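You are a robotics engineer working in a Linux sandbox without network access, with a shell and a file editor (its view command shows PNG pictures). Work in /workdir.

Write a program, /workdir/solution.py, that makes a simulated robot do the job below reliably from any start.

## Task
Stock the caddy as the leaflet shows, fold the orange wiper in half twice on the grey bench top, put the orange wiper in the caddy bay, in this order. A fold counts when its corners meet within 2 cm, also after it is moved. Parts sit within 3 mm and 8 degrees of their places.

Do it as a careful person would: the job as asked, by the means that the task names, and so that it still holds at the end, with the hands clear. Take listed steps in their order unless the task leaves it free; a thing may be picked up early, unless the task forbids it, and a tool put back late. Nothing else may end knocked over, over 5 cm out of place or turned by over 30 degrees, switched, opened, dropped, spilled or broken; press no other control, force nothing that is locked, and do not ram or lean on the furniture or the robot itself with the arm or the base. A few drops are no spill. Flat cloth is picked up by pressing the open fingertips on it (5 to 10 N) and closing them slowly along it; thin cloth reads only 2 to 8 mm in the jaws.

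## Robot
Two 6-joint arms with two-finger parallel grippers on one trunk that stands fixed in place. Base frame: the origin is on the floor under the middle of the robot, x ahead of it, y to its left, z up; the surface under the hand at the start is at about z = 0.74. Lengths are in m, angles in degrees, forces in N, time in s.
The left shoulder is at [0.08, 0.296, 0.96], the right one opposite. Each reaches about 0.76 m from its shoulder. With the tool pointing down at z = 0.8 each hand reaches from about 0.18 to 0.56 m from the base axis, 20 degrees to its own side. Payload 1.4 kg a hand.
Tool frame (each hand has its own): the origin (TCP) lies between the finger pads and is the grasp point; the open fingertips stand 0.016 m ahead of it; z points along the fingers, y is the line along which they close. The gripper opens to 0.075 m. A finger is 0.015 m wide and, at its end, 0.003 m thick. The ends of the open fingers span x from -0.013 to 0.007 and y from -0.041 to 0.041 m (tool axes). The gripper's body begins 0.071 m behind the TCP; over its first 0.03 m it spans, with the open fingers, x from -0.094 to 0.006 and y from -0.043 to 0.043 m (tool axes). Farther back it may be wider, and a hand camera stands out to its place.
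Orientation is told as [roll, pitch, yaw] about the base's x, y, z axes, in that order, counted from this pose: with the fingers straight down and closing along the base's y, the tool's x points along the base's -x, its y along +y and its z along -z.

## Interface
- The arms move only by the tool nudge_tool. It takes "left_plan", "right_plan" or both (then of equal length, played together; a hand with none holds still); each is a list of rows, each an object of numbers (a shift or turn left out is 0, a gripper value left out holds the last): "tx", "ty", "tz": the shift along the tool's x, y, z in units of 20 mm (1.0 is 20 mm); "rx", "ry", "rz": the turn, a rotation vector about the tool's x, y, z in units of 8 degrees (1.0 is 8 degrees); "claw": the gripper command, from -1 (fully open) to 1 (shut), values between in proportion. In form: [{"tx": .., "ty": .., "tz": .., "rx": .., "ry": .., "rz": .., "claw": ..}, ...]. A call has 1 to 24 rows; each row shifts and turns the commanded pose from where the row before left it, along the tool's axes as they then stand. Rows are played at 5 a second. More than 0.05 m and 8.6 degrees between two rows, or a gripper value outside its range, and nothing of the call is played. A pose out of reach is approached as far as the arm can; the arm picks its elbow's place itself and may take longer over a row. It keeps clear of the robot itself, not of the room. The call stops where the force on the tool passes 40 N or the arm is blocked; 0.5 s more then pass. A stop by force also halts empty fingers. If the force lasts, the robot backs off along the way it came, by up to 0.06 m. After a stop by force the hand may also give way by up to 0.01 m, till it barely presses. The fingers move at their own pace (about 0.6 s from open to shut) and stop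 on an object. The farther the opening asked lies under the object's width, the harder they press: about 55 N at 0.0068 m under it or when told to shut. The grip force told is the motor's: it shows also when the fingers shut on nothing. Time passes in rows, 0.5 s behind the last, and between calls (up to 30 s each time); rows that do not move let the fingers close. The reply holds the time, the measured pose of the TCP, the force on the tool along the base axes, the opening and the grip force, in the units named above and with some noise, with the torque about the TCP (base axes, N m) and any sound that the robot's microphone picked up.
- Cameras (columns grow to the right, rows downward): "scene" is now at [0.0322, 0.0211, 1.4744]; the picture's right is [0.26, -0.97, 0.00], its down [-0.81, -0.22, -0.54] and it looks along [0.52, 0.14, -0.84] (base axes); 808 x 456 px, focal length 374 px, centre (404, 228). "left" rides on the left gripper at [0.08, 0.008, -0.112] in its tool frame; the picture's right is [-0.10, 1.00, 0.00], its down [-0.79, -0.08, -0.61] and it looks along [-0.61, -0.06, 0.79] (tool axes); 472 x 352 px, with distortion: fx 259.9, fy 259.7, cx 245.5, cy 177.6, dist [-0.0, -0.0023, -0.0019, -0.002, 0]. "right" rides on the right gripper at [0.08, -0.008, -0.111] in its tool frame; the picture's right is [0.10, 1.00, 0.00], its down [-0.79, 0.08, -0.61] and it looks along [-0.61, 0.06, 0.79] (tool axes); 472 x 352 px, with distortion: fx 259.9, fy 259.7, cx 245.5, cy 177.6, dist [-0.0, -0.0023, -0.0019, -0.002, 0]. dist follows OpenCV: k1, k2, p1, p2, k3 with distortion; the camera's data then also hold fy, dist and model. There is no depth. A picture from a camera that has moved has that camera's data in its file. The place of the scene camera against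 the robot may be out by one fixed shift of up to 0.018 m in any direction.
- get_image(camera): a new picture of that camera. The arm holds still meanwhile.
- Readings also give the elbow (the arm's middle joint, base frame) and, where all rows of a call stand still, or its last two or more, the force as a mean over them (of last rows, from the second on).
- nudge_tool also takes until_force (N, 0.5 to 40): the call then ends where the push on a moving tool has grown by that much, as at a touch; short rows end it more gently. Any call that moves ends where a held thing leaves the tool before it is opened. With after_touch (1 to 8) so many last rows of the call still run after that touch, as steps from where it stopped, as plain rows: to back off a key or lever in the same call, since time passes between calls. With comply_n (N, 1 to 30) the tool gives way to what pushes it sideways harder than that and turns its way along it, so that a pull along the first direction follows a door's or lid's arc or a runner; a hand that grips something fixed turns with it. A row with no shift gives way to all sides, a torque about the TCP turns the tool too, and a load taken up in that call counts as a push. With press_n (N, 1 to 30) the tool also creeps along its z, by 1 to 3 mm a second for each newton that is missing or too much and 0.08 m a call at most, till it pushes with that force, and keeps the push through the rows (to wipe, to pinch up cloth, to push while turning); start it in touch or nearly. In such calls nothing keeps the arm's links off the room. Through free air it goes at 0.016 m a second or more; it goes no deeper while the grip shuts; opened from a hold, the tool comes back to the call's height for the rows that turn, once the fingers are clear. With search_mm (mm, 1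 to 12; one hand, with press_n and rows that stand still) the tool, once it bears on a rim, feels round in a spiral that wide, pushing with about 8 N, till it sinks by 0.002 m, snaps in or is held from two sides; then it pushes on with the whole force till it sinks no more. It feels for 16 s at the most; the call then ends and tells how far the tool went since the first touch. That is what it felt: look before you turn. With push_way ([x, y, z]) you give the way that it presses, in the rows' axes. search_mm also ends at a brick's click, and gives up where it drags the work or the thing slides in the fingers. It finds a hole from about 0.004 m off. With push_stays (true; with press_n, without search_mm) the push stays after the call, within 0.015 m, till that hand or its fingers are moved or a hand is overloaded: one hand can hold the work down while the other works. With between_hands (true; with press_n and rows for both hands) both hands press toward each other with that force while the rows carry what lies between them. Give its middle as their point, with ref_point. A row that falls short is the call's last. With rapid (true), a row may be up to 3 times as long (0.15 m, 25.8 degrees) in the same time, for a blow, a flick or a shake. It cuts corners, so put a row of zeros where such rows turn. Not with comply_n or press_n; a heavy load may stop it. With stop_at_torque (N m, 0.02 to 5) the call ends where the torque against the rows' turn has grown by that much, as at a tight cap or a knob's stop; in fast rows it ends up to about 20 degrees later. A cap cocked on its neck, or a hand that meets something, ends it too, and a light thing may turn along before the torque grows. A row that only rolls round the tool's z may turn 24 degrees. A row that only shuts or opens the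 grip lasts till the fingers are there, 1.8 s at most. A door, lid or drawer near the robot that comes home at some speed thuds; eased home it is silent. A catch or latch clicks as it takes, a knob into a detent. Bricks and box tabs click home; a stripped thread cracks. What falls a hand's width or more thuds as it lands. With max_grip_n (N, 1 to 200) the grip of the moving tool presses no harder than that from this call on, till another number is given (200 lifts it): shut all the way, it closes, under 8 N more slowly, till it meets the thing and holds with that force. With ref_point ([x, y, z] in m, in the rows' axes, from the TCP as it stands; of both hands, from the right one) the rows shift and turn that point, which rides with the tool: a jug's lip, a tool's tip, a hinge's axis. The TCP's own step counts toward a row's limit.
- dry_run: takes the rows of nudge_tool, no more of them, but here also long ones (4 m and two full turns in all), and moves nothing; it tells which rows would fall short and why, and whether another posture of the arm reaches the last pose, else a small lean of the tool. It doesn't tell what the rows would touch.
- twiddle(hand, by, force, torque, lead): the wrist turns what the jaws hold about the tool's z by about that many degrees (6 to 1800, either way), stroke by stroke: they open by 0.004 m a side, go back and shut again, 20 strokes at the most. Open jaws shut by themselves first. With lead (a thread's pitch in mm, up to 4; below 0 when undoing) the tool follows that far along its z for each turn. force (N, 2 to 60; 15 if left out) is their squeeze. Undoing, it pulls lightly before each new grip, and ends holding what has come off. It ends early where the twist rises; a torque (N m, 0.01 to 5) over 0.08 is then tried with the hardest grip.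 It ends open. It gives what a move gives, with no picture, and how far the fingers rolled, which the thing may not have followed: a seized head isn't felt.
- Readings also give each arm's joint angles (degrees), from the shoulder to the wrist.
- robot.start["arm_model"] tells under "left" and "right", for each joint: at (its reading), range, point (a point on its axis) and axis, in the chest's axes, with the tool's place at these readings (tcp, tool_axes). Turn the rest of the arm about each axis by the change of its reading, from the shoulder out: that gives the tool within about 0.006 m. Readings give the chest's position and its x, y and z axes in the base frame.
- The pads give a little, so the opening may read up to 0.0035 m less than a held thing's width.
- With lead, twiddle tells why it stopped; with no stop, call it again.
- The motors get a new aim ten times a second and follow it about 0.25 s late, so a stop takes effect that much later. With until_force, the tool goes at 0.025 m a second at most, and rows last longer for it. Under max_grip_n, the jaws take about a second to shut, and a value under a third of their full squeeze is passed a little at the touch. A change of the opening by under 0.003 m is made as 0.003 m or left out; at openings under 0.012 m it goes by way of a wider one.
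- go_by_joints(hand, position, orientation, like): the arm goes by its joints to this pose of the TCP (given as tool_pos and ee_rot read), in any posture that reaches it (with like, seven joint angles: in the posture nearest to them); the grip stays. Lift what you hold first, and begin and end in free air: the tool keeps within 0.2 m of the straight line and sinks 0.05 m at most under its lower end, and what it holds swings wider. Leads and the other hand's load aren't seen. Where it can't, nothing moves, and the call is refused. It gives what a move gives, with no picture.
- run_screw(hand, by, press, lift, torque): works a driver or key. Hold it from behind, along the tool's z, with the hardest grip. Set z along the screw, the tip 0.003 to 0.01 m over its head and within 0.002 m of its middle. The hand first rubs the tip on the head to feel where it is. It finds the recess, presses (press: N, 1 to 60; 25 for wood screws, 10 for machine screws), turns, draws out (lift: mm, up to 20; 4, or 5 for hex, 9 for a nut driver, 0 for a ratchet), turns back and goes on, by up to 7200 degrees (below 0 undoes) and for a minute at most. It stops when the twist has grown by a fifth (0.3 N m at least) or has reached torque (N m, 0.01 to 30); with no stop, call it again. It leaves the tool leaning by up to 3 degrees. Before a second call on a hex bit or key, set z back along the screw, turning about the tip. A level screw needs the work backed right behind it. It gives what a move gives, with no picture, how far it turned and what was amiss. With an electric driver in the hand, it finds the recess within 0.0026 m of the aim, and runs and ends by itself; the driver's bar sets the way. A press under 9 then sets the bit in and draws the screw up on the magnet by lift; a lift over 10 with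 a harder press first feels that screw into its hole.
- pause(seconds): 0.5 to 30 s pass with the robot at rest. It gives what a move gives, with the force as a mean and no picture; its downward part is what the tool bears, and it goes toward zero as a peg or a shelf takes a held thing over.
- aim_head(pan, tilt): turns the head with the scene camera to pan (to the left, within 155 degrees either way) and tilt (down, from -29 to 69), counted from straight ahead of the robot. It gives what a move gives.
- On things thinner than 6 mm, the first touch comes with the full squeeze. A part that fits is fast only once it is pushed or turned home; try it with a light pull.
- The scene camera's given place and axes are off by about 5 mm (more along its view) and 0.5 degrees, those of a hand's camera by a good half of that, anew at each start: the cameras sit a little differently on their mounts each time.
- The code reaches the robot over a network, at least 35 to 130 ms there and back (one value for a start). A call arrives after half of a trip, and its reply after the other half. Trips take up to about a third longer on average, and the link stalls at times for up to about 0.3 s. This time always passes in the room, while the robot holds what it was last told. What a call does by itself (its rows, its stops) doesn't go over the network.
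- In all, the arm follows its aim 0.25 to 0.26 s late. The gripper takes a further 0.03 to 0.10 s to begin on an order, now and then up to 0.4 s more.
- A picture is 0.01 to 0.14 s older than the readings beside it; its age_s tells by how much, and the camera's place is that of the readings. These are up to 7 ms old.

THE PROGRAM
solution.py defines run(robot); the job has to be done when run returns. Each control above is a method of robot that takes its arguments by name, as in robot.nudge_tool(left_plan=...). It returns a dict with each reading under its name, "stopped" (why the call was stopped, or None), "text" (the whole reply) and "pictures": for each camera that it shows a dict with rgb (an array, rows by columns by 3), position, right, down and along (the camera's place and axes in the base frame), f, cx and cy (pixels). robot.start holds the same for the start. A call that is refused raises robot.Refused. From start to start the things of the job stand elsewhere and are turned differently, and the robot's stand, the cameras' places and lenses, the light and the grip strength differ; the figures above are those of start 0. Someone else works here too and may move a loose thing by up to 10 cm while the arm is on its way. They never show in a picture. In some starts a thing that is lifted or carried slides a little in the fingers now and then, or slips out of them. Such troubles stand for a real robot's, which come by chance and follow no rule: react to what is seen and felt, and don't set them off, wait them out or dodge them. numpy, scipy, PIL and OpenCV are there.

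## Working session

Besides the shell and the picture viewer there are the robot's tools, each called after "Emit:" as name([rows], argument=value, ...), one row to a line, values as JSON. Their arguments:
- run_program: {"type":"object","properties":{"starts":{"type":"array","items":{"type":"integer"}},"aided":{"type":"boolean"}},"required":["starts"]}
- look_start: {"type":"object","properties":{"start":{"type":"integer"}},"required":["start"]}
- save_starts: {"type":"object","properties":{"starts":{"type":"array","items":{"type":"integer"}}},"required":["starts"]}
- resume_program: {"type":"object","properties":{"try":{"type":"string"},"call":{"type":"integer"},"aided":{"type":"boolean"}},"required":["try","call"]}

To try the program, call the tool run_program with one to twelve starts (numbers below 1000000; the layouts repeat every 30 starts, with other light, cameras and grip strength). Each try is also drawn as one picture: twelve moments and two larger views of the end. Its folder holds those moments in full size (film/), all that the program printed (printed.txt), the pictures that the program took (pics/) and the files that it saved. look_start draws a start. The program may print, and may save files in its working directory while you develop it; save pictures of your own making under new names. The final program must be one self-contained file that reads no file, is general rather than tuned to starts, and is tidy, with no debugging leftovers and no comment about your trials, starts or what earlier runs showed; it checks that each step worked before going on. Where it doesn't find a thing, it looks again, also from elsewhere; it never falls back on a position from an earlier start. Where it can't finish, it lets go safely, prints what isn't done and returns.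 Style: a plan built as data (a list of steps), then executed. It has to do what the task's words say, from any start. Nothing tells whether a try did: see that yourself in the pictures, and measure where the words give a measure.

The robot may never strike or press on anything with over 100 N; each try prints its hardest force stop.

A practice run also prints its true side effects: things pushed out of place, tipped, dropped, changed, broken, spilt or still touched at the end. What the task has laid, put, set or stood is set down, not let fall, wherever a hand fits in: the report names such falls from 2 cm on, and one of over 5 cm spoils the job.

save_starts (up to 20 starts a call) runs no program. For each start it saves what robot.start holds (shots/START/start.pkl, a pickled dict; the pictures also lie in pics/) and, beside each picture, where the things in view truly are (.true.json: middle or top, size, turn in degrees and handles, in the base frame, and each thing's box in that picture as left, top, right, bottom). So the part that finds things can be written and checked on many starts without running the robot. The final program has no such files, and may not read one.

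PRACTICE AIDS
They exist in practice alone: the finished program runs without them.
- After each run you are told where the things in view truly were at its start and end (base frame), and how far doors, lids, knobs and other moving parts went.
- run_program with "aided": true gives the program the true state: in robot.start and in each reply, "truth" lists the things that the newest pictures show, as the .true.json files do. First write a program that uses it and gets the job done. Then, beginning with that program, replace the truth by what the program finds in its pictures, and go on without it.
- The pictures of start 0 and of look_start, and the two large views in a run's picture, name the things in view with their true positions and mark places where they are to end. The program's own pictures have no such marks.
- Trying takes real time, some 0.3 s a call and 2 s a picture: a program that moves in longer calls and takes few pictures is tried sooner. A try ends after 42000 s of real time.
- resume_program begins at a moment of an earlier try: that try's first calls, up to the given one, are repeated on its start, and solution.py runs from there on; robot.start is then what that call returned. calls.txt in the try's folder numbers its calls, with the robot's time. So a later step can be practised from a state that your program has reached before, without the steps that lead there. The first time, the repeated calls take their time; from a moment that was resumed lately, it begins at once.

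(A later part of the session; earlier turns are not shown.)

View /workdir/view/v.png

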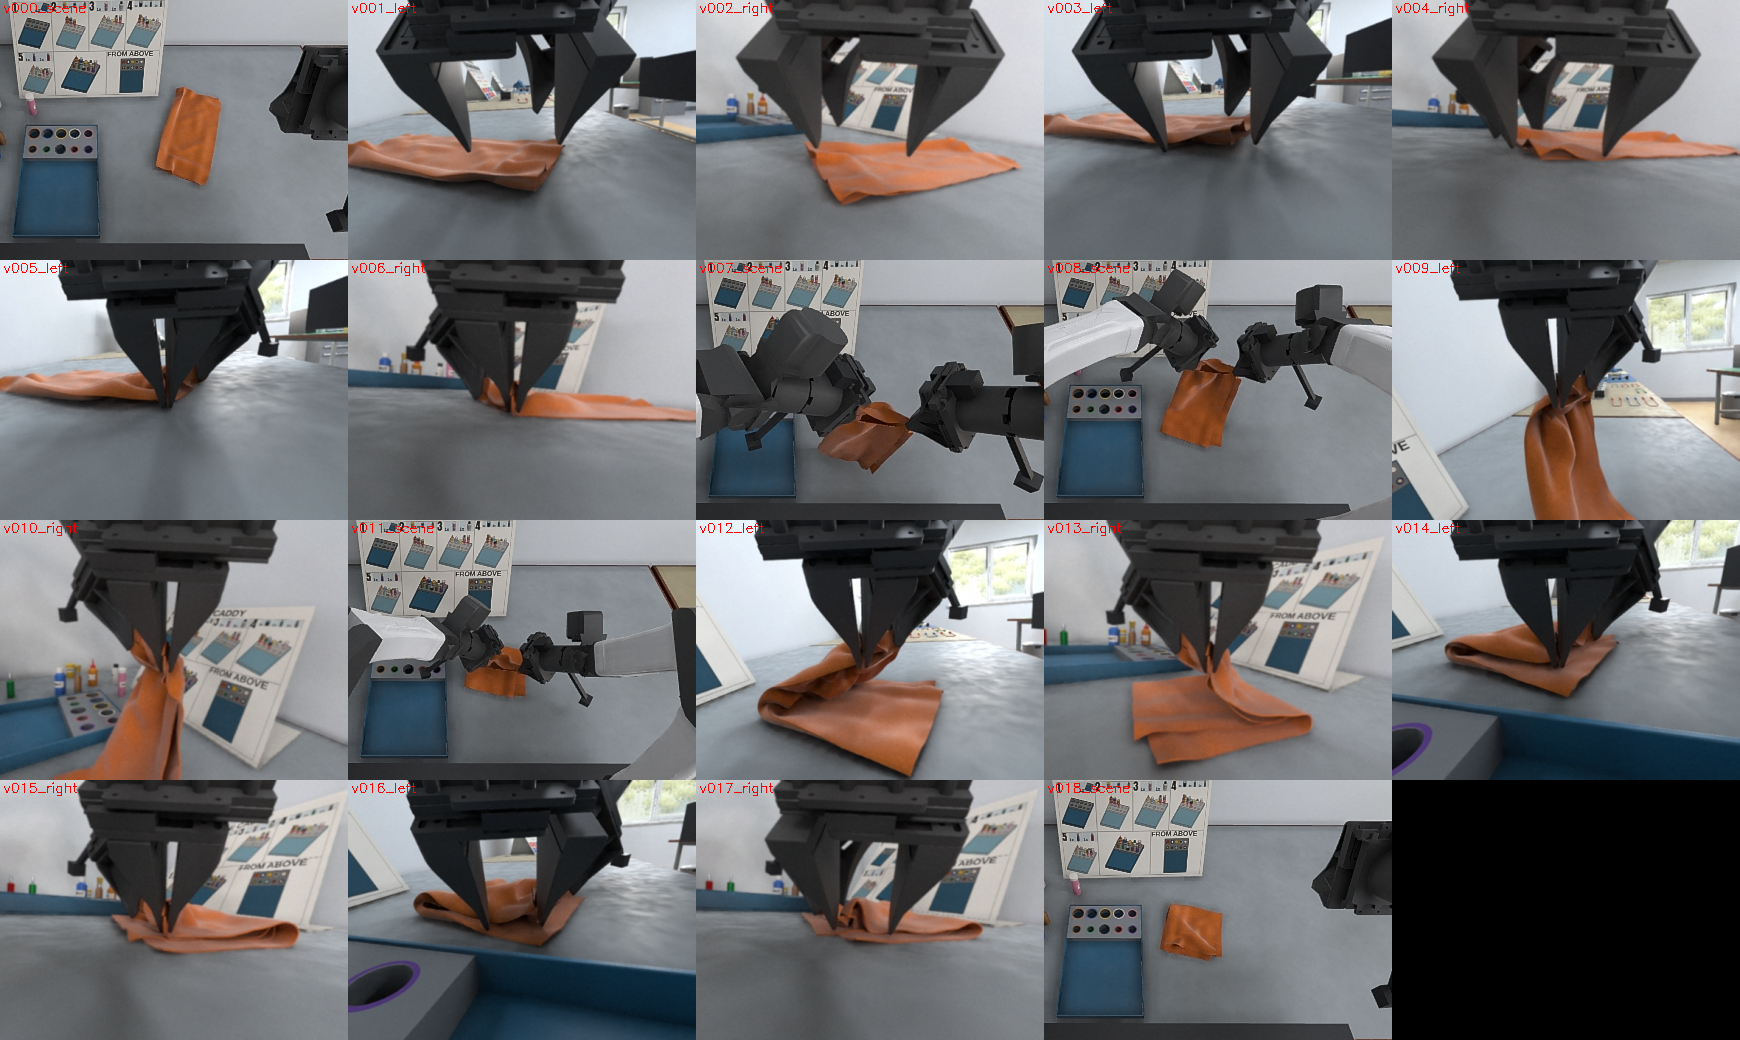

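```bash
cd /workdir/dev; sed -n 196,202p ../runs/076_start25/calls.txt | cut -c1-60; cat > c32.py <<'E'
def run(robot):
    rig,caddy=dev_setup(robot,park=False); room=dev_room(caddy)
    goal=folding_end(room,False)
    axes={hand:hold.axes for hand,hold in choose_holds(room,goal.pinches(0.006)).items()}
    f=goal.inward; l=np.cross(UP,f)
    def rel(tag):
        rig.look('scene'); c=mine(_D.truth['orange wiper']['own_corners']); g=goal.corners['right']
        dbg('#',tag,'c0',np.round(1e3*np.array([f,l,UP])@(c[0]-g)),'c1-c0',np.round(1e3*np.array([f,l,UP])@(c[1]-c[0])))
    for tilt,drift,wide in [(0,0,0),(0.025,0,0),(-0.025,0,0),(0,0.04,0),(0,-0.04,0),(0,0,0.012),(0.045,0,0),(0,0,0)]:
        tr=goal.track([HANGING,*DRAWING]); sh=np.array([1,1,0.8,0.4,0,0])
        for h in SIDE: tr[h]=np.array(tr[h])+sh[:,None]*(-SIDE[h]*tilt/2*UP+drift*l)+SIDE[h]*wide/2*l
        lead_wiper(rig,room,{h:line(tips(rig)[h],t[0],4) for h,t in tr.items()},axes,rest=3)
        rel(f'hang {tilt} {drift} {wide}')
        lead_wiper(rig,room,{h:t[1:] for h,t in tr.items()},axes)
        rel('laid'); rig.look('right')
E
python3 build.py c32.py 25
```

```text
196 349.6 s get_image
197 349.6 s get_image
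198 351.0 s nudge_tool
199 356.3 s nudge_tool
200 356.4 s get_image
201 360.2 s nudge_tool
202 360.2 s get_image
```

Emit:
resume_program(try="076_start25", call=199, aided=true)

```text
start 25: the program ran to its end; ended at 421 s after 40 calls; force stops 0; side effects: press wiper is still touched; picture: runs/077_start25/film.png
truly, at the start (base frame, m): oil bottle middle [0.507, 0.265, 0.784], turned -85.0 degrees; spirit bottle middle [0.41, 0.229, 0.778], turned -69.0 degrees; grease pot middle [0.462, 0.385, 0.764], turned 4.0 degrees; polish bottle middle [0.58, 0.252, 0.774], turned -128.0 degrees; swab tube middle [0.555, 0.142, 0.78], turned 46.0 degrees; brass brush middle [0.453, 0.217, 0.781], turned -90.0 degrees; go gauge middle [0.301, 0.254, 0.773], turned -85.0 degrees; loupe middle [0.197, 0.29, 0.761], turned 62.0 degrees; no-go gauge middle [0.254, 0.328, 0.773], turned -67.0 degrees; bristle brush middle [0.225, 0.215, 0.781], turned -93.0 degrees; orange wiper middle [0.373, -0.197, 0.763], its own corners [[0.375, -0.222, 0.741], [0.304, -0.263, 0.741], [0.411, -0.177, 0.748], [0.425, -0.092, 0.741]], 23% lying open; grey bench top top [0.498, -0.16, 0.74], turned -90.0 degrees; caddy bay top [0.298, 0.055, 0.744], turned -90.0 degrees; care caddy middle [0.348, 0.055, 0.752], turned -90.0 degrees; leaflet middle [0.707, -0.02, 0.873], turned -88.0 degrees
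truly, at the end (base frame, m): oil bottle middle [0.507, 0.265, 0.784], turned -85.0 degrees; spirit bottle middle [0.41, 0.229, 0.778], turned -69.0 degrees; grease pot middle [0.462, 0.385, 0.764], turned 4.0 degrees; polish bottle middle [0.58, 0.252, 0.774], turned -128.0 degrees; swab tube middle [0.555, 0.142, 0.78], turned 46.0 degrees; brass brush middle [0.453, 0.217, 0.781], turned -90.0 degrees; go gauge middle [0.301, 0.254, 0.773], turned -85.0 degrees; loupe middle [0.197, 0.29, 0.761], turned 62.0 degrees; no-go gauge middle [0.254, 0.328, 0.773], turned -67.0 degrees; bristle brush middle [0.225, 0.215, 0.781], turned -93.0 degrees; orange wiper middle [0.415, -0.189, 0.829], its own corners [[0.325, -0.24, 0.749], [0.309, -0.231, 0.741], [0.41, -0.253, 0.936], [0.408, -0.254, 0.937]], 22% lying open; grey bench top top [0.498, -0.16, 0.74], turned -90.0 degrees; caddy bay top [0.298, 0.055, 0.744], turned -90.0 degrees; care caddy middle [0.348, 0.055, 0.752], turned -90.0 degrees; leaflet middle [0.707, -0.02, 0.873], turned -88.0 degrees
```

```bash
cd /workdir/dev; R=$(ls ../runs | tail -1); echo $R; X='seen\|track\|tips\|end \[' C=260 ./L.sh $R 6 0.85
```

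```text
077_start25
[c0 t356.3] chosen 6.6 [(-70, 45, ([ 0.3582, -0.1167])), (50, 45, ([ 0.3356, -0.2447]))]
[c2 t360.3] # hang 0 0 0 c0 [-77.  23.  40.] c1-c0 [ 3. 16. -5.]
[c4 t364.2] # laid c0 [13.  6.  4.] c1-c0 [-10.  18.  -4.]
[c7 t368.4] # hang 0.025 0 0 c0 [-104.   -3.   63.] c1-c0 [ 2. 13. -4.]
[c9 t372.3] # laid c0 [ 9. -6.  3.] c1-c0 [-5. 10. -4.]
[c12 t376.6] # hang -0.025 0 0 c0 [-78.  33.  40.] c1-c0 [ 0. 10. -2.]
[c14 t380.4] # laid c0 [ 9. 31.  4.] c1-c0 [-7. 16. -5.]
[c17 t384.7] # hang 0 0.04 0 c0 [-87.  64.  44.] c1-c0 [-1. 10. -3.]
[c19 t388.6] # laid c0 [ 0. 39.  3.] c1-c0 [-9. 14. -4.]
[c22 t392.8] # hang 0 -0.04 0 c0 [-93. -28.  44.] c1-c0 [ 1. 11. -3.]
[c24 t396.6] # laid c0 [23. -6.  3.] c1-c0 [-14.  14.   0.]
[c27 t400.9] # hang 0 0 0.012 c0 [-86.  14.  49.] c1-c0 [-6. 15. -3.]
[c29 t404.7] # laid c0 [6. 8. 3.] c1-c0 [-9. 13. -4.]
[c32 t408.9] # hang 0.045 0 0 c0 [-119.   -0.   70.] c1-c0 [ 1. 24. -2.]
[c34 t412.8] # laid c0 [ 24. -31.   2.] c1-c0 [-10.   3.  -3.]
[c37 t417.1] # hang 0 0 0 c0 [-100.   12.   46.] c1-c0 [-16.  18.   2.]
[c39 t421.1] # laid c0 [ 8. 11.  7.] c1-c0 [-17.   6.  -8.]
```

View /workdir/view/v.png

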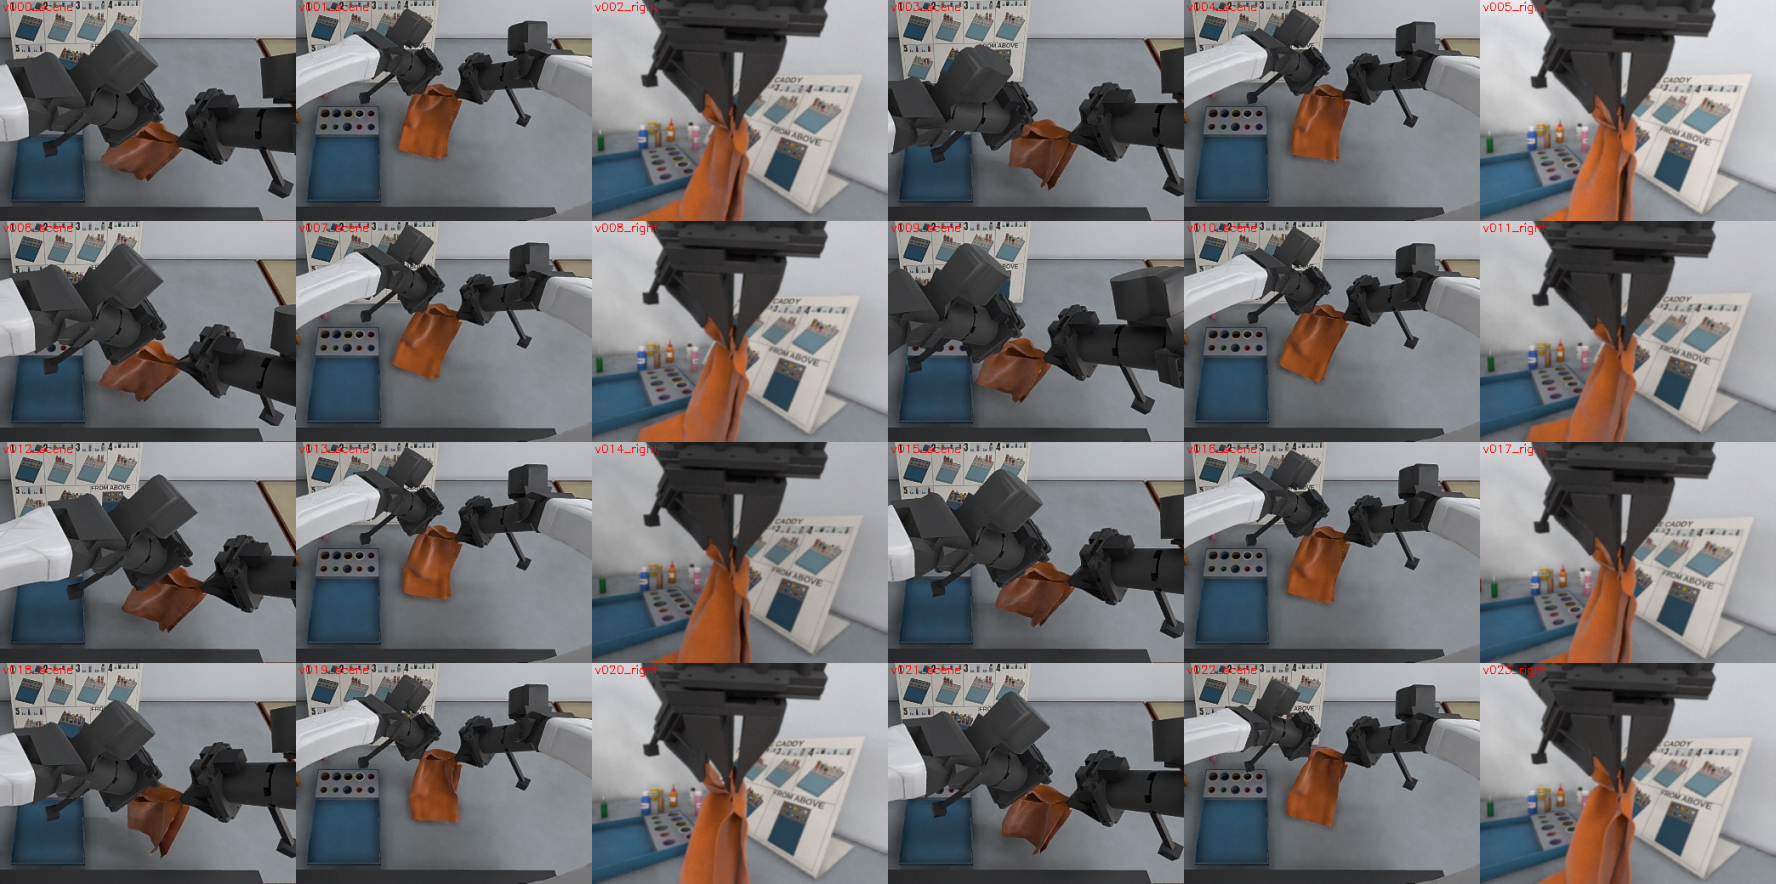

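```bash
cd /workdir/dev; cat src/25_things.py | sed -n 1,200p | grep -v "^ *(\|^ *\[" | cut -c1-170 | head -90; cat > t1.py <<'E'
from lib import *
import lib; lib._D.on=False; lib.dbg=lambda *a:None
from rooms import *
for n in (25,22,1,2,4,0,5,10,3,6):
    room=room_of(n); out=[]
    mid=carry(room.caddy,BAY_MIDDLE)
    for head in (0,-10,10):
      for far in (0,0.01):
        c=at_height(mid,BAY_Z)-(0.073-far)*level(head)
        hem=Hem.straight({h:c+s*0.07*level(head+90) for h,s in SIDE.items()},level(head))
        P={h:[replace(p.moved(taking(p.at(0),-SIDE[h]*t,p.at(0))),opening=0.04,cost=(t/15)**2) for t in (-15,0,15,30,45)] for h in SIDE for p in [hem.astride(h,0.008)]}
        hs,c=best_holds(room,P); out.append((head,far,round(c),hs and [(round(h.heading),h.lean) for h in hs.values()]))
    print(n,CX[n],out[:2],[o[2] for o in out])
E
python3 t1.py
```

```text
# ---------------------------------------------------------------- the caddy and its parts

CADDY_HALF = np.array([0.15, 0.10])
DECK_Z = BENCH_Z + 0.024
BAY_Z = BENCH_Z + 0.004
BAY_MIDDLE, BAY_HALF = np.array([-0.05, 0.0, 0.0]), 0.096

# How the parts' paints look beside a bench top of (128, 128, 128).
PAINTS = {
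    "orange": (175, 90, 25), "blue": (40, 75, 160), "yellow": (180, 140, 20), "white": (195, 188, 180),
    "pink": (185, 90, 125), "brown": (125, 72, 38), "green": (18, 100, 35), "black": (35, 34, 34),
    "red": (145, 22, 22), "purple": (85, 40, 125), "gold": (165, 125, 35), "beige": (165, 145, 115),
    "lens": (140, 160, 170),
}


@dataclass(frozen=True)
class Kind:
    """A part as the leaflet shows it: the step it goes in at, its socket and its shape.

    The shape lists height, radius (both in mm) and the paint of the band that ends there,
    from the foot up; the body's straight side is its first band after the foot's taper.
    """

    name: str
    step: int
    row: int
    column: int
    ring: float
    shape: tuple
    label: tuple = (0, 0)

    @property
    def socket(self):
        """The socket's mouth in the caddy's frame."""
        return np.array([(0.121, 0.072)[self.row], 0.037 * (2 - self.column), DECK_Z])

    @cached_property
    def heights(self):
        return np.array([band[0] for band in self.shape]) / 1000

    @cached_property
    def radii(self):
        return np.array([band[1] for band in self.shape]) / 1000

    @property
    def paint(self):
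        return self.shape[2][2]

    @property
    def radius(self):
        return self.radii[2]

    @property
    def length(self):
        return self.heights[-1]

    def radius_at(self, heights):
        return np.interp(heights, self.heights, self.radii)


def body(paint, radius, height):
    return (0, radius - 2.5, None), (4, radius, paint), (height, radius, paint)


def brush(handle, bristles):
    return body(handle, 9, 49) + ((55, 6.5, handle), (63, 6.2, None), (81, 7.5, bristles), (82, 6.5, bristles),


def gauge(paint):
    return body(paint, 7, 45) + ((48, 4.5, paint), (48, 2.4, paint), (65, 2.4, None), (65, 0, None))


KINDS = [
    Kind("oil bottle", 2, 0, 0, 0.0168, body("orange", 14, 52) + (
    Kind("spirit bottle", 2, 0, 1, 0.0158, body("blue", 13, 54) + (
    Kind("grease pot", 2, 0, 2, 0.0158, body("yellow", 13, 39) + (
    Kind("polish bottle", 3, 0, 3, 0.0147, body("white", 12, 49) + (
    Kind("swab tube", 3, 0, 4, 0.0127, body("pink", 10, 70) + (
    Kind("brass brush", 4, 1, 0, 0.0117, brush("brown", "gold")),
    Kind("go gauge", 4, 1, 1, 0.0097, gauge("green")),
    Kind("loupe", 4, 1, 2, 0.0137, body("black", 11, 42) + ((42, 9.5, "black"), (42, 0, "lens"))),
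    Kind("no-go gauge", 5, 1, 3, 0.0097, gauge("red")),
    Kind("bristle brush", 5, 1, 4, 0.0118, brush("purple", "beige")),
]


@dataclass
class Part:
    """Where a part is: the middle of its foot and the unit vector toward its top."""
25 (0.348, 0.055) [(0, 0, 15, [(270, 45), (-270, 40)]), (0, 0.01, 200, None)] [15, 200, 200, 200, 200, 200]
22 (0.398, 0.055) [(0, 0, 200, None), (0, 0.01, 200, None)] [200, 200, 29, 200, 200, 200]
1 (0.398, 0.105) [(0, 0, 24, [(-75, 30), (-270, 45)]), (0, 0.01, 24, [(-75, 30), (-270, 45)])] [24, 24, 30, 26, 200, 34]
2 (0.448, 0.055) [(0, 0, 200, None), (0, 0.01, 24, [(-75, 30), (-270, 45)])] [200, 24, 30, 30, 200, 34]
4 (0.448, 0.105) [(0, 0, 24, [(-75, 30), (-270, 45)]), (0, 0.01, 24, [(-75, 30), (-270, 45)])] [24, 24, 21, 20, 200, 31]
0 (0.448, 0.155) [(0, 0, 17, [(-75, 30), (-270, 50)]), (0, 0.01, 17, [(-75, 30), (-270, 50)])] [17, 17, 22, 20, 35, 22]
5 (0.448, 0.205) [(0, 0, 18, [(-75, 35), (-270, 50)]), (0, 0.01, 18, [(-75, 35), (-270, 50)])] [18, 18, 22, 20, 35, 23]
10 (0.498, 0.055) [(0, 0, 17, [(-75, 35), (-270, 45)]), (0, 0.01, 17, [(-75, 35), (-270, 45)])] [17, 17, 23, 19, 200, 31]
3 (0.498, 0.105) [(0, 0, 17, [(-75, 30), (-270, 50)]), (0, 0.01, 17, [(-75, 30), (-270, 50)])] [17, 17, 22, 19, 40, 22]
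6 (0.498, 0.155) [(0, 0, 17, [(-75, 35), (-270, 50)]), (0, 0.01, 17, [(-75, 30), (-270, 50)])] [17, 17, 22, 20, 35, 22]
```

```bash
cd /workdir/dev; cat > t1.py <<'E'
from lib import *
import lib; lib._D.on=False; lib.dbg=lambda *a:None
from rooms import *
for n in (25,22,10):
    room=room_of(n); out=[]
    mid=carry(room.caddy,BAY_MIDDLE)
    c=at_height(mid,BAY_Z)-(0.073)*level(0)
    hem=Hem.straight({h:c+s*0.07*level(90) for h,s in SIDE.items()},level(0))
    for h in SIDE:
      for t in (-15,0,15,30,45):
        p=hem.astride(h,0.008); p=replace(p.moved(taking(p.at(0),-SIDE[h]*t,p.at(0))),opening=0.04)
        print(n,h,t,p.at(0),[(round(x.heading),x.lean,round(x.cost)) for x in sorted(holds_for(room,h,p),key=lambda x:x.lean) if x.lean>=20])
E
python3 t1.py
```

```text
25 left -15 [0.2445 0.1    0.748 ] []
25 left 0 [0.2445 0.1    0.748 ] [(-60, 20, 8), (-60, 25, 19)]
25 left 15 [0.2445 0.1    0.748 ] [(-75, 20, 1), (-75, 25, 1), (-75, 30, 2), (-75, 35, 7)]
25 left 30 [0.2445 0.1    0.748 ] [(270, 20, 1), (270, 25, 1), (270, 30, 2), (270, 35, 2), (270, 40, 3), (270, 45, 4), (270, 50, 10)]
25 left 45 [0.2445 0.1    0.748 ] [(255, 20, 1), (255, 25, 2), (255, 30, 2), (255, 35, 3), (255, 40, 4), (255, 45, 6), (255, 50, 10)]
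25 right -15 [0.2445 0.01   0.748 ] []
25 right 0 [0.2445 0.01   0.748 ] [(60, 20, 8), (60, 25, 19)]
25 right 15 [0.2445 0.01   0.748 ] [(75, 20, 1), (75, 25, 1), (75, 30, 2), (75, 35, 5)]
25 right 30 [0.2445 0.01   0.748 ] [(-270, 20, 1), (-270, 25, 1), (-270, 30, 1), (-270, 35, 2), (-270, 40, 3), (-270, 45, 5), (-270, 50, 19)]
25 right 45 [0.2445 0.01   0.748 ] [(-255, 20, 1), (-255, 25, 1), (-255, 30, 2), (-255, 35, 2), (-255, 40, 3), (-255, 45, 6), (-255, 50, 10)]
22 left -15 [0.2945 0.1    0.748 ] [(-45, 20, 3), (-45, 25, 4), (-45, 30, 6), (-45, 35, 9)]
22 left 0 [0.2945 0.1    0.748 ] [(-60, 20, 2), (-60, 25, 4), (-60, 30, 6), (-60, 35, 9), (-60, 40, 12)]
22 left 15 [0.2945 0.1    0.748 ] [(-75, 20, 1), (-75, 25, 1), (-75, 30, 2), (-75, 35, 5), (-75, 40, 9), (-75, 45, 14), (-75, 50, 20)]
22 left 30 [0.2945 0.1    0.748 ] [(270, 20, 1), (270, 25, 1), (270, 30, 2), (270, 35, 2), (270, 40, 3), (270, 45, 4), (270, 50, 7)]
22 left 45 [0.2945 0.1    0.748 ] [(255, 20, 2), (255, 25, 2), (255, 30, 2), (255, 35, 3), (255, 40, 4), (255, 45, 7), (255, 50, 10)]
22 right -15 [0.2945 0.01   0.748 ] [(45, 20, 3), (45, 25, 4), (45, 30, 6), (45, 35, 9), (45, 40, 13)]
22 right 0 [0.2945 0.01   0.748 ] [(60, 20, 2), (60, 25, 4), (60, 30, 6), (60, 35, 9), (60, 40, 12), (60, 45, 17)]
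22 right 15 [0.2945 0.01   0.748 ] [(75, 20, 1), (75, 25, 1), (75, 30, 2), (75, 35, 5), (75, 40, 8), (75, 45, 14), (75, 50, 19)]
22 right 30 [0.2945 0.01   0.748 ] [(-270, 20, 1), (-270, 25, 1), (-270, 30, 2), (-270, 35, 2), (-270, 40, 3), (-270, 45, 4), (-270, 50, 7)]
22 right 45 [0.2945 0.01   0.748 ] [(-255, 20, 1), (-255, 25, 1), (-255, 30, 2), (-255, 35, 2), (-255, 40, 4), (-255, 45, 6), (-255, 50, 10)]
10 left -15 [0.3945 0.1    0.748 ] [(-45, 20, 3), (-45, 25, 4), (-45, 30, 6), (-45, 35, 9), (-45, 40, 12), (-45, 45, 17), (-45, 50, 23)]
10 left 0 [0.3945 0.1    0.748 ] [(-60, 20, 2), (-60, 25, 4), (-60, 30, 6), (-60, 35, 9), (-60, 40, 12), (-60, 45, 17), (-60, 50, 23)]
10 left 15 [0.3945 0.1    0.748 ] [(-75, 20, 1), (-75, 25, 1), (-75, 30, 2), (-75, 35, 5), (-75, 40, 9), (-75, 45, 14), (-75, 50, 20)]
10 left 30 [0.3945 0.1    0.748 ] [(270, 20, 1), (270, 25, 2), (270, 30, 2), (270, 35, 3), (270, 40, 3), (270, 45, 5), (270, 50, 8)]
10 left 45 [0.3945 0.1    0.748 ] [(255, 20, 2), (255, 25, 2), (255, 30, 3), (255, 35, 3), (255, 40, 5), (255, 45, 7), (255, 50, 11)]
10 right -15 [0.3945 0.01   0.748 ] [(45, 20, 3), (45, 25, 4), (45, 30, 6), (45, 35, 9), (45, 40, 12), (45, 45, 17), (45, 50, 23)]
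10 right 0 [0.3945 0.01   0.748 ] [(60, 20, 2), (60, 25, 4), (60, 30, 6), (60, 35, 9), (60, 40, 12), (60, 45, 17), (60, 50, 23)]
10 right 15 [0.3945 0.01   0.748 ] [(75, 20, 1), (75, 25, 1), (75, 30, 2), (75, 35, 5), (75, 40, 9), (75, 45, 14), (75, 50, 19)]
10 right 30 [0.3945 0.01   0.748 ] [(-270, 20, 1), (-270, 25, 1), (-270, 30, 2), (-270, 35, 2), (-270, 40, 3), (-270, 45, 4), (-270, 50, 7)]
10 right 45 [0.3945 0.01   0.748 ] [(-255, 20, 1), (-255, 25, 2), (-255, 30, 2), (-255, 35, 3), (-255, 40, 4), (-255, 45, 7), (-255, 50, 10)]
```

```bash
cd /workdir/dev; python3 - <<'E'
p='src/62_handling.py'; s=open(p).read()
a=s.index("def holds_for(room"); b=s.index("def choose_holds")
s=s[:a]+'''def holds_for(room, hand, pinch):
    """The ways in which a hand can take a pinch, each with the arm's balls before and after closing."""
    radial = heading_of(pinch.place - arm_root(hand))
    holds = [Hold(replace(pinch, facing=level(heading)), heading, lean,
                  pinch.cost + (lean / 25) ** 2 + (wrapped(heading - radial) / 70) ** 4)
             for heading in wrapped(heading_of(pinch.way) + np.array([-90, 90])) for lean in range(-20, 56, 5)
             if pinch.facing is None or pinch.facing @ level(heading) > 0]
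    poses = np.array([[hold.pose(), hold.pose(0), shifted(hold.pose(), 0.04 * UP)] for hold in holds])
    points, axes = poses[..., :3, 3], poses[..., :3, :3]
    fits = in_reach(hand, points, axes, spare=0.015, room=7).all(1)
    balls = [arm_balls(hand, points[:, k], axes[:, k], opening) for k, opening in enumerate((pinch.opening, 0, pinch.opening))]
    crowded = crowding(np.min([room.clearance(each) for each in balls], 0), 0.015)
    return [(replace(holds[k], cost=holds[k].cost + crowded[k]), [(middles[k], radii) for middles, radii in balls[:2]])
            for k in np.flatnonzero(fits & (crowded < 100))]


def best_holds(room, pinches):
    """The cheapest holds, out of several pinches for each hand, that keep the arms apart; and their cost."""
    options = [[option for pinch in some for option in holds_for(room, hand, pinch)] for hand, some in pinches.items()]
    choices = [(sum(hold.cost for hold, _ in each), *zip(*each)) for each in product(*options)]
    best, least = None, 200
    for cost, holds, balls in sorted(choices, key=lambda choice: choice[0]):
        if cost < least and len(holds) == 2:
            cost += crowding(min(map(balls_apart, *balls)) - 0.012, 0.025)
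        if cost < least:
            best, least = dict(zip(pinches, holds)), cost
    return best, least


'''+s[b:]
open(p,'w').write(s)

p='src/66_folding.py'; s=open(p).read()
a=s.index("def take_hem"); b=s.index("def folding_end")
s=s[:a]+'''def take_hem(rig, room, hem, thickness):
    """Gather both corners of a hem; the right one has to read at least this thick."""
    hover_over(rig, room, choose_holds(room, hem.pinches()), 0.04)
    seen, shown = hem.seen_in([rig.look(hand) for hand in SIDE], 0.018)
    if not shown:
        raise Trouble("the wiper is not where it was")
    holds = close_on(rig, choose_holds(room, Hem.straight(seen.corners, hem.inward).pinches()))
    if rig.arms["right"].opening < thickness:
        set_down(rig, holds)
        raise Trouble("the fingers did not catch all plies")
    return holds


def lay_lower_half(rig, room, goal, axes):
    """Draw the hanging cloth's free end onto the bench, crease first, and again while its plies land apart."""
    tracks = {hand: track - SIDE[hand] * CREASE_FIRST[:, None] * UP for hand, track in goal.track(DRAWING).items()}
    for _ in range(4):
        carry_wiper(rig, room, {hand: track[0] for hand, track in tracks.items()}, axes)
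        rig.take(rig.robot.pause(seconds=2))
        rig.look('scene'); W('hanging')  #dbg
        lead_wiper(rig, room, {hand: track[1:] for hand, track in tracks.items()}, axes)
        seen, shown = goal.seen_in(rig.look_round(), 0.08)
        FE('top'); dbg('width', seen.width)  #dbg
        if len(shown) == 2 and abs(seen.width - FOLDED_WIDTH) < 0.009:
            break
    return goal.matched_to(seen, shown)


def fold_second(rig, room, outline):
    """Lift the doubled cloth by its near end, draw its lower half onto the bench and lay the held end on the free one."""
    goal = folding_end(room, False)
    axes = {hand: hold.axes for hand, hold in choose_holds(room, goal.pinches(0.006)).items()}
    take_hem(rig, room, hem_toward(outline, 165), 0.0028)
    goal = lay_lower_half(rig, room, goal, axes)
    lead_wiper(rig, room, goal.track(TURNING), axes)
    goal = goal.matched_to(*goal.seen_in(rig.look_round(), 0.04))
    holds = choose_holds(room, goal.pinches(3 * PLY, turns=(0, 15, 30)))
    lead_wiper(rig, room, goal.track(LANDING), {hand: hold.axes for hand, hold in holds.items()}, step=0.015)
    set_down(rig, holds)


def stow(rig, room, outline):
    """Lift the folded cloth by its open end and lay it in the bay, crease first."""
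    ahead, across = room.caddy[:3, :2].T
    end = at_height(carry(room.caddy, BAY_MIDDLE), BAY_Z) - HALF_SIDE / 2 * ahead
    goal = Hem.straight({hand: end + side * FOLDED_WIDTH / 2 * across for hand, side in SIDE.items()}, ahead)
    holds = choose_holds(room, goal.pinches(BAY_Z - BENCH_Z + PLY, turns=(0, 15, 30)))
    axes = {hand: hold.axes for hand, hold in holds.items()}
    take_hem(rig, room, hem_toward(outline, 165), 0.004)
    tracks = goal.track(STOWING)
    rig.shift(dict.fromkeys(SIDE, 0.04 * UP), step=0.02)
    carry_wiper(rig, room, {hand: at_height(tip, tracks[hand][0][2]) + 0.05 * ahead for hand, tip in tips(rig).items()},
                {hand: arm.pose[:3, :3] for hand, arm in rig.arms.items()})
    carry_wiper(rig, room, {hand: track[0] for hand, track in tracks.items()}, axes)
    rig.take(rig.robot.pause(seconds=2))
    rig.look_round(); FE('hanging')  #dbg
    lead_wiper(rig, room, {hand: track[1:] for hand, track in tracks.items()}, axes, step=0.015)
    set_down(rig, holds)


'''+s[b:]
s=s[:s.index("def fold_second(rig, room, outline):\n    fold_in_half")].rstrip()+"\n"
s=s.replace('''HANGING = 0.10, 0.29
DRAWING = (0.095, 0.255),''','''DRAWING = (0.10, 0.285), (0.095, 0.255),''')
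s=s.replace('''LANDING = (-0.02, 0.032), (0, 0.018)
''','''LANDING = (-0.02, 0.032), (0, 0.018)
STOWING = (-0.115, 0.175), (-0.12, 0.135), (-0.10, 0.11), (-0.07, 0.085), (-0.04, 0.055), (-0.015, 0.035), (0, 0.022)
# How much lower than these stations the hand at the crease goes while drawing, and the other one higher.
CREASE_FIRST = 0.0125 * np.array([1, 1, 0.8, 0.4, 0, 0])
''')
s=s.replace("HALF_SIDE = WIPER_SIDE / 2\n","HALF_SIDE = WIPER_SIDE / 2\nFOLDED_WIDTH = 0.139\n")
s=s.replace('''    @property
    def inward(self):''','''    @property
    def width(self):
        return np.linalg.norm(np.subtract(*self.corners.values()))

    @property
    def inward(self):''')
s=s.replace('''    def pinches(self, up=0.0):
        return {hand: [self.astride(hand, up)] for hand in SIDE}
''','''    def pinches(self, up=0.0, turns=(0,)):
        """For each hand its pinch, turned toward the other hand by each of some angles."""
        pinches = {hand: self.astride(hand, up) for hand in SIDE}
        return {hand: [replace(pinch.moved(taking(pinch.at(0), -SIDE[hand] * turn, pinch.at(0))), cost=(turn / 15) ** 2)
                       for turn in turns] for hand, pinch in pinches.items()}
''')
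a=s.index("    def target_in"); b=s.index("def take_hem")
s=s[:a]+'''    def matched_to(self, seen, shown):
        """The hem, straight and of the same width, moved onto the corners shown."""
        if not shown:
            raise Trouble("the corners to fold onto are not seen")
        along = unit(seen.corners["right"] - seen.corners["left"]) if shown[1:] else seen.ways[shown[0]][0] * SIDE[shown[0]]
        half = along * self.width / 2
        middle = np.mean([seen.corners[hand] + SIDE[hand] * half for hand in shown], 0)
        return Hem.straight({hand: middle - side * half for hand, side in SIDE.items()}, self.inward)


'''+s[b:]
s=s.replace("across = HALF_SIDE * level(heading - 90)","across = FOLDED_WIDTH * level(heading - 90)")
open(p,'w').write(s)
E
cat > c31.py <<'E'
def run(robot):
    rig,caddy=dev_setup(robot,park=False); room=dev_room(caddy)
    o=survey(rig,'strip'); dbg('misfit',o.misfit(WIPER_SIDE,HALF_SIDE))
    fold_second(rig,room,o); park(rig,room); o=survey(rig,'square'); dbg('misfit',o.misfit(HALF_SIDE,HALF_SIDE))
    stow(rig,room,o); park(rig,room); o=survey(rig,'stowed'); dbg('misfit',o.misfit(HALF_SIDE,HALF_SIDE))
E
python3 build.py c31.py 25; cat > t1.py <<'E'
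from lib import *
import lib; lib._D.on=False
from rooms import *
for n in (25,22,1,2,4,0,5,10,3,6):
    room=room_of(n)
    ahead, across = room.caddy[:3, :2].T
    end = at_height(carry(room.caddy, BAY_MIDDLE), BAY_Z) - HALF_SIDE / 2 * ahead
    goal = Hem.straight({hand: end + side * FOLDED_WIDTH / 2 * across for hand, side in SIDE.items()}, ahead)
    try: choose_holds(room, goal.pinches(BAY_Z - BENCH_Z + PLY, turns=(0, 15, 30)))
    except Trouble: print(n,'no')
E
python3 t1.py
```

```text
chosen 20.8 [(-90, 40, array([0.253 , 0.1142])), (90, 45, array([ 0.253 , -0.0042]))]
chosen 21.0 [(-90, 40, array([0.303 , 0.1142])), (90, 45, array([ 0.303 , -0.0042]))]
chosen 21.2 [(-90, 40, array([0.303 , 0.1642])), (90, 45, array([0.303 , 0.0458]))]
chosen 21.2 [(-90, 40, array([0.353 , 0.1142])), (90, 45, array([ 0.353 , -0.0042]))]
chosen 21.4 [(-90, 40, array([0.353 , 0.1642])), (90, 45, array([0.353 , 0.0458]))]
chosen 21.9 [(-90, 45, array([0.353 , 0.2142])), (90, 40, array([0.353 , 0.0958]))]
chosen 22.6 [(-90, 40, array([0.353 , 0.2642])), (90, 45, array([0.353 , 0.1458]))]
chosen 21.4 [(-90, 45, array([0.403 , 0.1142])), (90, 40, array([ 0.403 , -0.0042]))]
chosen 21.6 [(-90, 40, array([0.403 , 0.1642])), (90, 45, array([0.403 , 0.0458]))]
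chosen 22.1 [(-90, 40, array([0.403 , 0.2142])), (90, 45, array([0.403 , 0.0958]))]
```

Emit:
resume_program(try="074_start25", call=184, aided=true)

```text
start 25: the program ran to its end; ended at 451 s after 79 calls; force stops 0; side effects: none; picture: runs/078_start25/film.png
truly, at the start (base frame, m): oil bottle middle [0.507, 0.265, 0.784], turned -85.0 degrees; spirit bottle middle [0.41, 0.229, 0.778], turned -69.0 degrees; grease pot middle [0.462, 0.385, 0.764], turned 4.0 degrees; polish bottle middle [0.58, 0.252, 0.774], turned -128.0 degrees; swab tube middle [0.555, 0.142, 0.78], turned 46.0 degrees; brass brush middle [0.453, 0.217, 0.781], turned -90.0 degrees; go gauge middle [0.301, 0.254, 0.773], turned -85.0 degrees; loupe middle [0.197, 0.29, 0.761], turned 62.0 degrees; no-go gauge middle [0.254, 0.328, 0.773], turned -67.0 degrees; bristle brush middle [0.225, 0.215, 0.781], turned -93.0 degrees; orange wiper middle [0.373, -0.197, 0.763], its own corners [[0.375, -0.222, 0.741], [0.304, -0.263, 0.741], [0.411, -0.177, 0.748], [0.425, -0.092, 0.741]], 23% lying open; grey bench top top [0.498, -0.16, 0.74], turned -90.0 degrees; caddy bay top [0.298, 0.055, 0.744], turned -90.0 degrees; care caddy middle [0.348, 0.055, 0.752], turned -90.0 degrees; leaflet middle [0.707, -0.02, 0.873], turned -88.0 degrees
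truly, at the end (base frame, m): spirit bottle middle [0.41, 0.229, 0.778], turned -69.0 degrees; grease pot middle [0.462, 0.385, 0.764], turned 4.0 degrees; polish bottle middle [0.58, 0.252, 0.774], turned -128.0 degrees; swab tube middle [0.555, 0.142, 0.78], turned 46.0 degrees; brass brush middle [0.453, 0.217, 0.781], turned -90.0 degrees; go gauge middle [0.301, 0.254, 0.773], turned -85.0 degrees; loupe middle [0.197, 0.29, 0.761], turned 62.0 degrees; no-go gauge middle [0.254, 0.328, 0.773], turned -67.0 degrees; bristle brush middle [0.225, 0.215, 0.781], turned -93.0 degrees; orange wiper middle [0.394, -0.197, 0.75], its own corners [[0.336, -0.265, 0.75], [0.316, -0.231, 0.741], [0.338, -0.258, 0.749], [0.339, -0.264, 0.753]], 23% lying open; grey bench top top [0.498, -0.16, 0.74], turned -90.0 degrees; caddy bay top [0.298, 0.055, 0.744], turned -90.0 degrees; care caddy middle [0.348, 0.055, 0.752], turned -90.0 degrees; leaflet middle [0.707, -0.02, 0.873], turned -88.0 degrees
```

```bash
cd /workdir/dev; R=$(ls ../runs | tail -1); echo $R; X='seen\|track\|tips\|end \[' C=220 ./L.sh $R 7 0.75
```

```text
078_start25
[c1 t329.3] # strip 0.0413
[c1 t329.3] wiper # strip [[0.595, -0.421, 0.741], [0.605, -0.413, 0.748], [0.329, -0.313, 0.741], [0.329, -0.311, 0.742]] 0.48 0.763 sides [0.288 0.015 0.294 0.002]
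[c1 t329.3] # strip fold1 err [0.0146 0.0022] all 0.2943
[c1 t329.3] misfit [0.295  0.135  0.3005 0.1433] 0.0044 -0.0069 0.008
[c1 t329.3] misfit 0.010997232859978306
[c1 t329.3] chosen 7.6 [(-70, 45, ([ 0.357 , -0.1167])), (50, 50, ([ 0.3356, -0.2378]))]
[c1 t329.3] chosen 12.8 [(-84, 40, ([ 0.3927, -0.2044])), (36, 45, ([ 0.3415, -0.3209]))]
[c4 t336.6] hem {'left': ([ 0.3781, -0.1892,  0.742 ]), 'right': ([ 0.3305, -0.3082,  0.742 ])} ['right']
[c4 t336.6] chosen 26.9 [(-82, 40, ([ 0.3932, -0.2039])), (38, 50, ([ 0.3516, -0.308 ]))]
[c8 t342.3] touch {'left': (([-0.9,  1.7,  0.4]), ([0.5, 1.4, 5. ])), 'right': (([-3.1,  0.6, -0.1]), ([-1.8,  0. ,  8.1]))}
[c13 t349.2] closed [0.0024, 0.0049]
[c13 t349.2] wiper closed [[0.557, -0.432, 0.741], [0.583, -0.419, 0.748], [0.34, -0.307, 0.741], [0.345, -0.302, 0.756]] 0.43 0.77 sides [0.249 0.03  0.268 0.017]
[c17 t358.5] wiper hanging [[0.209, -0.226, 0.801], [0.229, -0.226, 0.791], [0.228, -0.22, 1.038], [0.231, -0.213, 1.053]] 0.08 1.057 sides [0.253 0.022 0.247 0.017]
[c21 t362.4] hem {'left': ([ 0.3271, -0.1179,  0.742 ]), 'right': ([ 0.334 , -0.2765,  0.742 ])} ['left', 'right']
[c21 t362.4] wiper top [[0.332, -0.275, 0.75], [0.322, -0.24, 0.741], [0.41, -0.25, 0.918], [0.413, -0.243, 0.933]] 0.23 0.954 sides [0.203 0.037 0.198 0.017]
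[c21 t362.4] top fold1 err [0.0375 0.0168] all 0.2125
[c21 t362.4] width 0.15877994020476938
[c24 t370.8] wiper hanging [[0.206, -0.217, 0.802], [0.228, -0.221, 0.792], [0.23, -0.219, 1.037], [0.233, -0.212, 1.053]] 0.08 1.056 sides [0.252 0.024 0.245 0.018]
[c28 t374.7] hem {'left': ([ 0.321 , -0.1235,  0.742 ]), 'right': ([ 0.3356, -0.2802,  0.742 ])} ['left', 'right']
[c28 t374.7] wiper top [[0.335, -0.279, 0.75], [0.325, -0.242, 0.741], [0.412, -0.25, 0.918], [0.415, -0.243, 0.933]] 0.23 0.955 sides [0.203 0.039 0.197 0.017]
[c28 t374.7] top fold1 err [0.0394 0.0168] all 0.212
[c28 t374.7] width 0.15738368196775548
[c31 t383.4] wiper hanging [[0.207, -0.216, 0.8], [0.229, -0.221, 0.79], [0.23, -0.219, 1.036], [0.233, -0.212, 1.051]] 0.08 1.055 sides [0.252 0.025 0.246 0.017]
[c35 t387.2] hem {'left': ([ 0.3289, -0.1177,  0.742 ]), 'right': ([ 0.3347, -0.2759,  0.742 ])} ['left', 'right']
[c35 t387.2] wiper top [[0.332, -0.274, 0.748], [0.322, -0.235, 0.741], [0.409, -0.25, 0.916], [0.412, -0.243, 0.931]] 0.23 0.953 sides [0.202 0.041 0.196 0.017]
[c35 t387.2] top fold1 err [0.0409 0.0168] all 0.2104
[c35 t387.2] width 0.1582753780592593
[c38 t395.8] wiper hanging [[0.205, -0.217, 0.801], [0.228, -0.221, 0.791], [0.23, -0.219, 1.037], [0.233, -0.212, 1.053]] 0.08 1.056 sides [0.254 0.025 0.246 0.018]
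[c42 t399.7] hem {'left': ([ 0.3246, -0.1247,  0.742 ]), 'right': ([ 0.3312, -0.2807,  0.742 ])} ['left', 'right']
[c42 t399.7] wiper top [[0.33, -0.279, 0.748], [0.321, -0.242, 0.741], [0.411, -0.252, 0.917], [0.414, -0.245, 0.932]] 0.23 0.951 sides [0.205 0.039 0.198 0.017]
[c42 t399.7] top fold1 err [0.0387 0.0168] all 0.2125
[c42 t399.7] width 0.15611180714374123
[c46 t404.3] hem {'left': ([ 0.3289, -0.1254,  0.742 ]), 'right': ([ 0.3359, -0.2896,  0.742 ])} ['left', 'right']
[c46 t404.3] chosen 8.3 [(-73, 40, ([ 0.3537, -0.1456])), (62, 50, ([ 0.3545, -0.2681]))]
[c49 t409.8] touch {'left': (([ 1.2, -3. ,  1.6]), ([-0.4, -1.5,  1. ])), 'right': (([-2.8,  0.8, -2.1]), ([ 0.1, -0.7, -0.1]))}
[c51 t409.8] wiper placed [[0.332, -0.28, 0.743], [0.324, -0.241, 0.741], [0.344, -0.268, 0.743], [0.345, -0.261, 0.759]] 0.26 0.776 sides [0.028 0.04  0.034 0.017]
[c51 t409.8] placed fold1 err [0.028  0.0337] all 0.0399
[c54 t412.7] wiper opened [[0.332, -0.28, 0.744], [0.321, -0.242, 0.741], [0.34, -0.268, 0.744], [0.343, -0.273, 0.748]] 0.28 0.773 sides [0.014 0.04  0.032 0.007]
[c54 t412.7] opened fold1 err [0.0136 0.0323] all 0.0397
[c57 t420.8] # square 0.0246
[c57 t420.8] wiper # square [[0.332, -0.28, 0.745], [0.321, -0.241, 0.741], [0.339, -0.266, 0.747], [0.345, -0.275, 0.751]] 0.29 0.769 sides [0.015 0.041 0.031 0.012]
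[c57 t420.8] # square fold1 err [0.0152 0.0314] all 0.0428
[c57 t420.8] misfit [0.1532 0.1621 0.1514 0.1595] 0.004 -0.0061 0.003
[c57 t420.8] misfit 0.016106093442437852
[c57 t420.8] chosen 20.8 [(-90, 40, ([0.2524, 0.1136])), (90, 45, ([ 0.2527, -0.0049]))]
[c57 t420.8] chosen 6.4 [(-59, 35, ([ 0.3397, -0.1274])), (62, 45, ([ 0.3434, -0.2709]))]
[c60 t427.4] hem {'left': ([ 0.329 , -0.1242,  0.742 ]), 'right': ([ 0.333 , -0.2784,  0.742 ])} ['left', 'right']
[c60 t427.4] chosen 9.7 [(-59, 35, ([ 0.3487, -0.1317])), (62, 45, ([ 0.3523, -0.2699]))]
[c64 t433.1] touch {'left': (([0.6, 1.9, 0.7]), ([0.4, 1.1, 8.1])), 'right': (([-4.4,  0.6, -1.2]), ([-1.6, -0.5,  6.4]))}
[c69 t440.7] closed [0.0038, 0.0032]
[c69 t440.7] wiper closed [[0.338, -0.271, 0.745], [0.319, -0.232, 0.741], [0.343, -0.263, 0.749], [0.34, -0.267, 0.76]] 0.21 0.778 sides [0.016 0.044 0.04  0.012]
[c73 t445.8] touch {'left': (([ 0.4, -1.1,  1.2]), ([-0.3,  1.3,  5.1])), 'right': (([-2.4,  0.5, -0.7]), ([-1.5, -0.5,  3.8]))}
[c75 t445.8] wiper placed [[0.34, -0.261, 0.745], [0.32, -0.227, 0.741], [0.345, -0.252, 0.749], [0.342, -0.257, 0.76]] 0.21 0.778 sides [0.016 0.04  0.036 0.012]
[c75 t445.8] placed fold1 err [0.0157 0.0362] all 0.0418
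[c78 t448.8] wiper opened [[0.339, -0.264, 0.75], [0.318, -0.231, 0.741], [0.34, -0.257, 0.749], [0.344, -0.263, 0.755]] 0.23 0.777 sides [0.007 0.04  0.035 0.009]
[c78 t448.8] opened fold1 err [0.0071 0.035 ] all 0.0435
[c79 t450.9] Traceback (most recent call last):
  File "solution.py", line 2036, in run
    try: _run(Rec(robot))
         ~~~~^^^^^^^^^^^^
  File "solution.py", line 2032, in run
    stow(rig,room,o); park(rig,room); o=survey(rig,'stowed'); dbg('misfit',o.misfit(HALF_SIDE,HALF_SIDE))
  File "solution.py", line 1907, in stow
    take_hem(rig, room, hem_toward(outline, 165), 0.004)
  File "solution.py", line 1868, in take_hem
    raise Trouble("the fingers did not catch all plies")
<run_path>.Trouble: the fingers did not catch all plies
```

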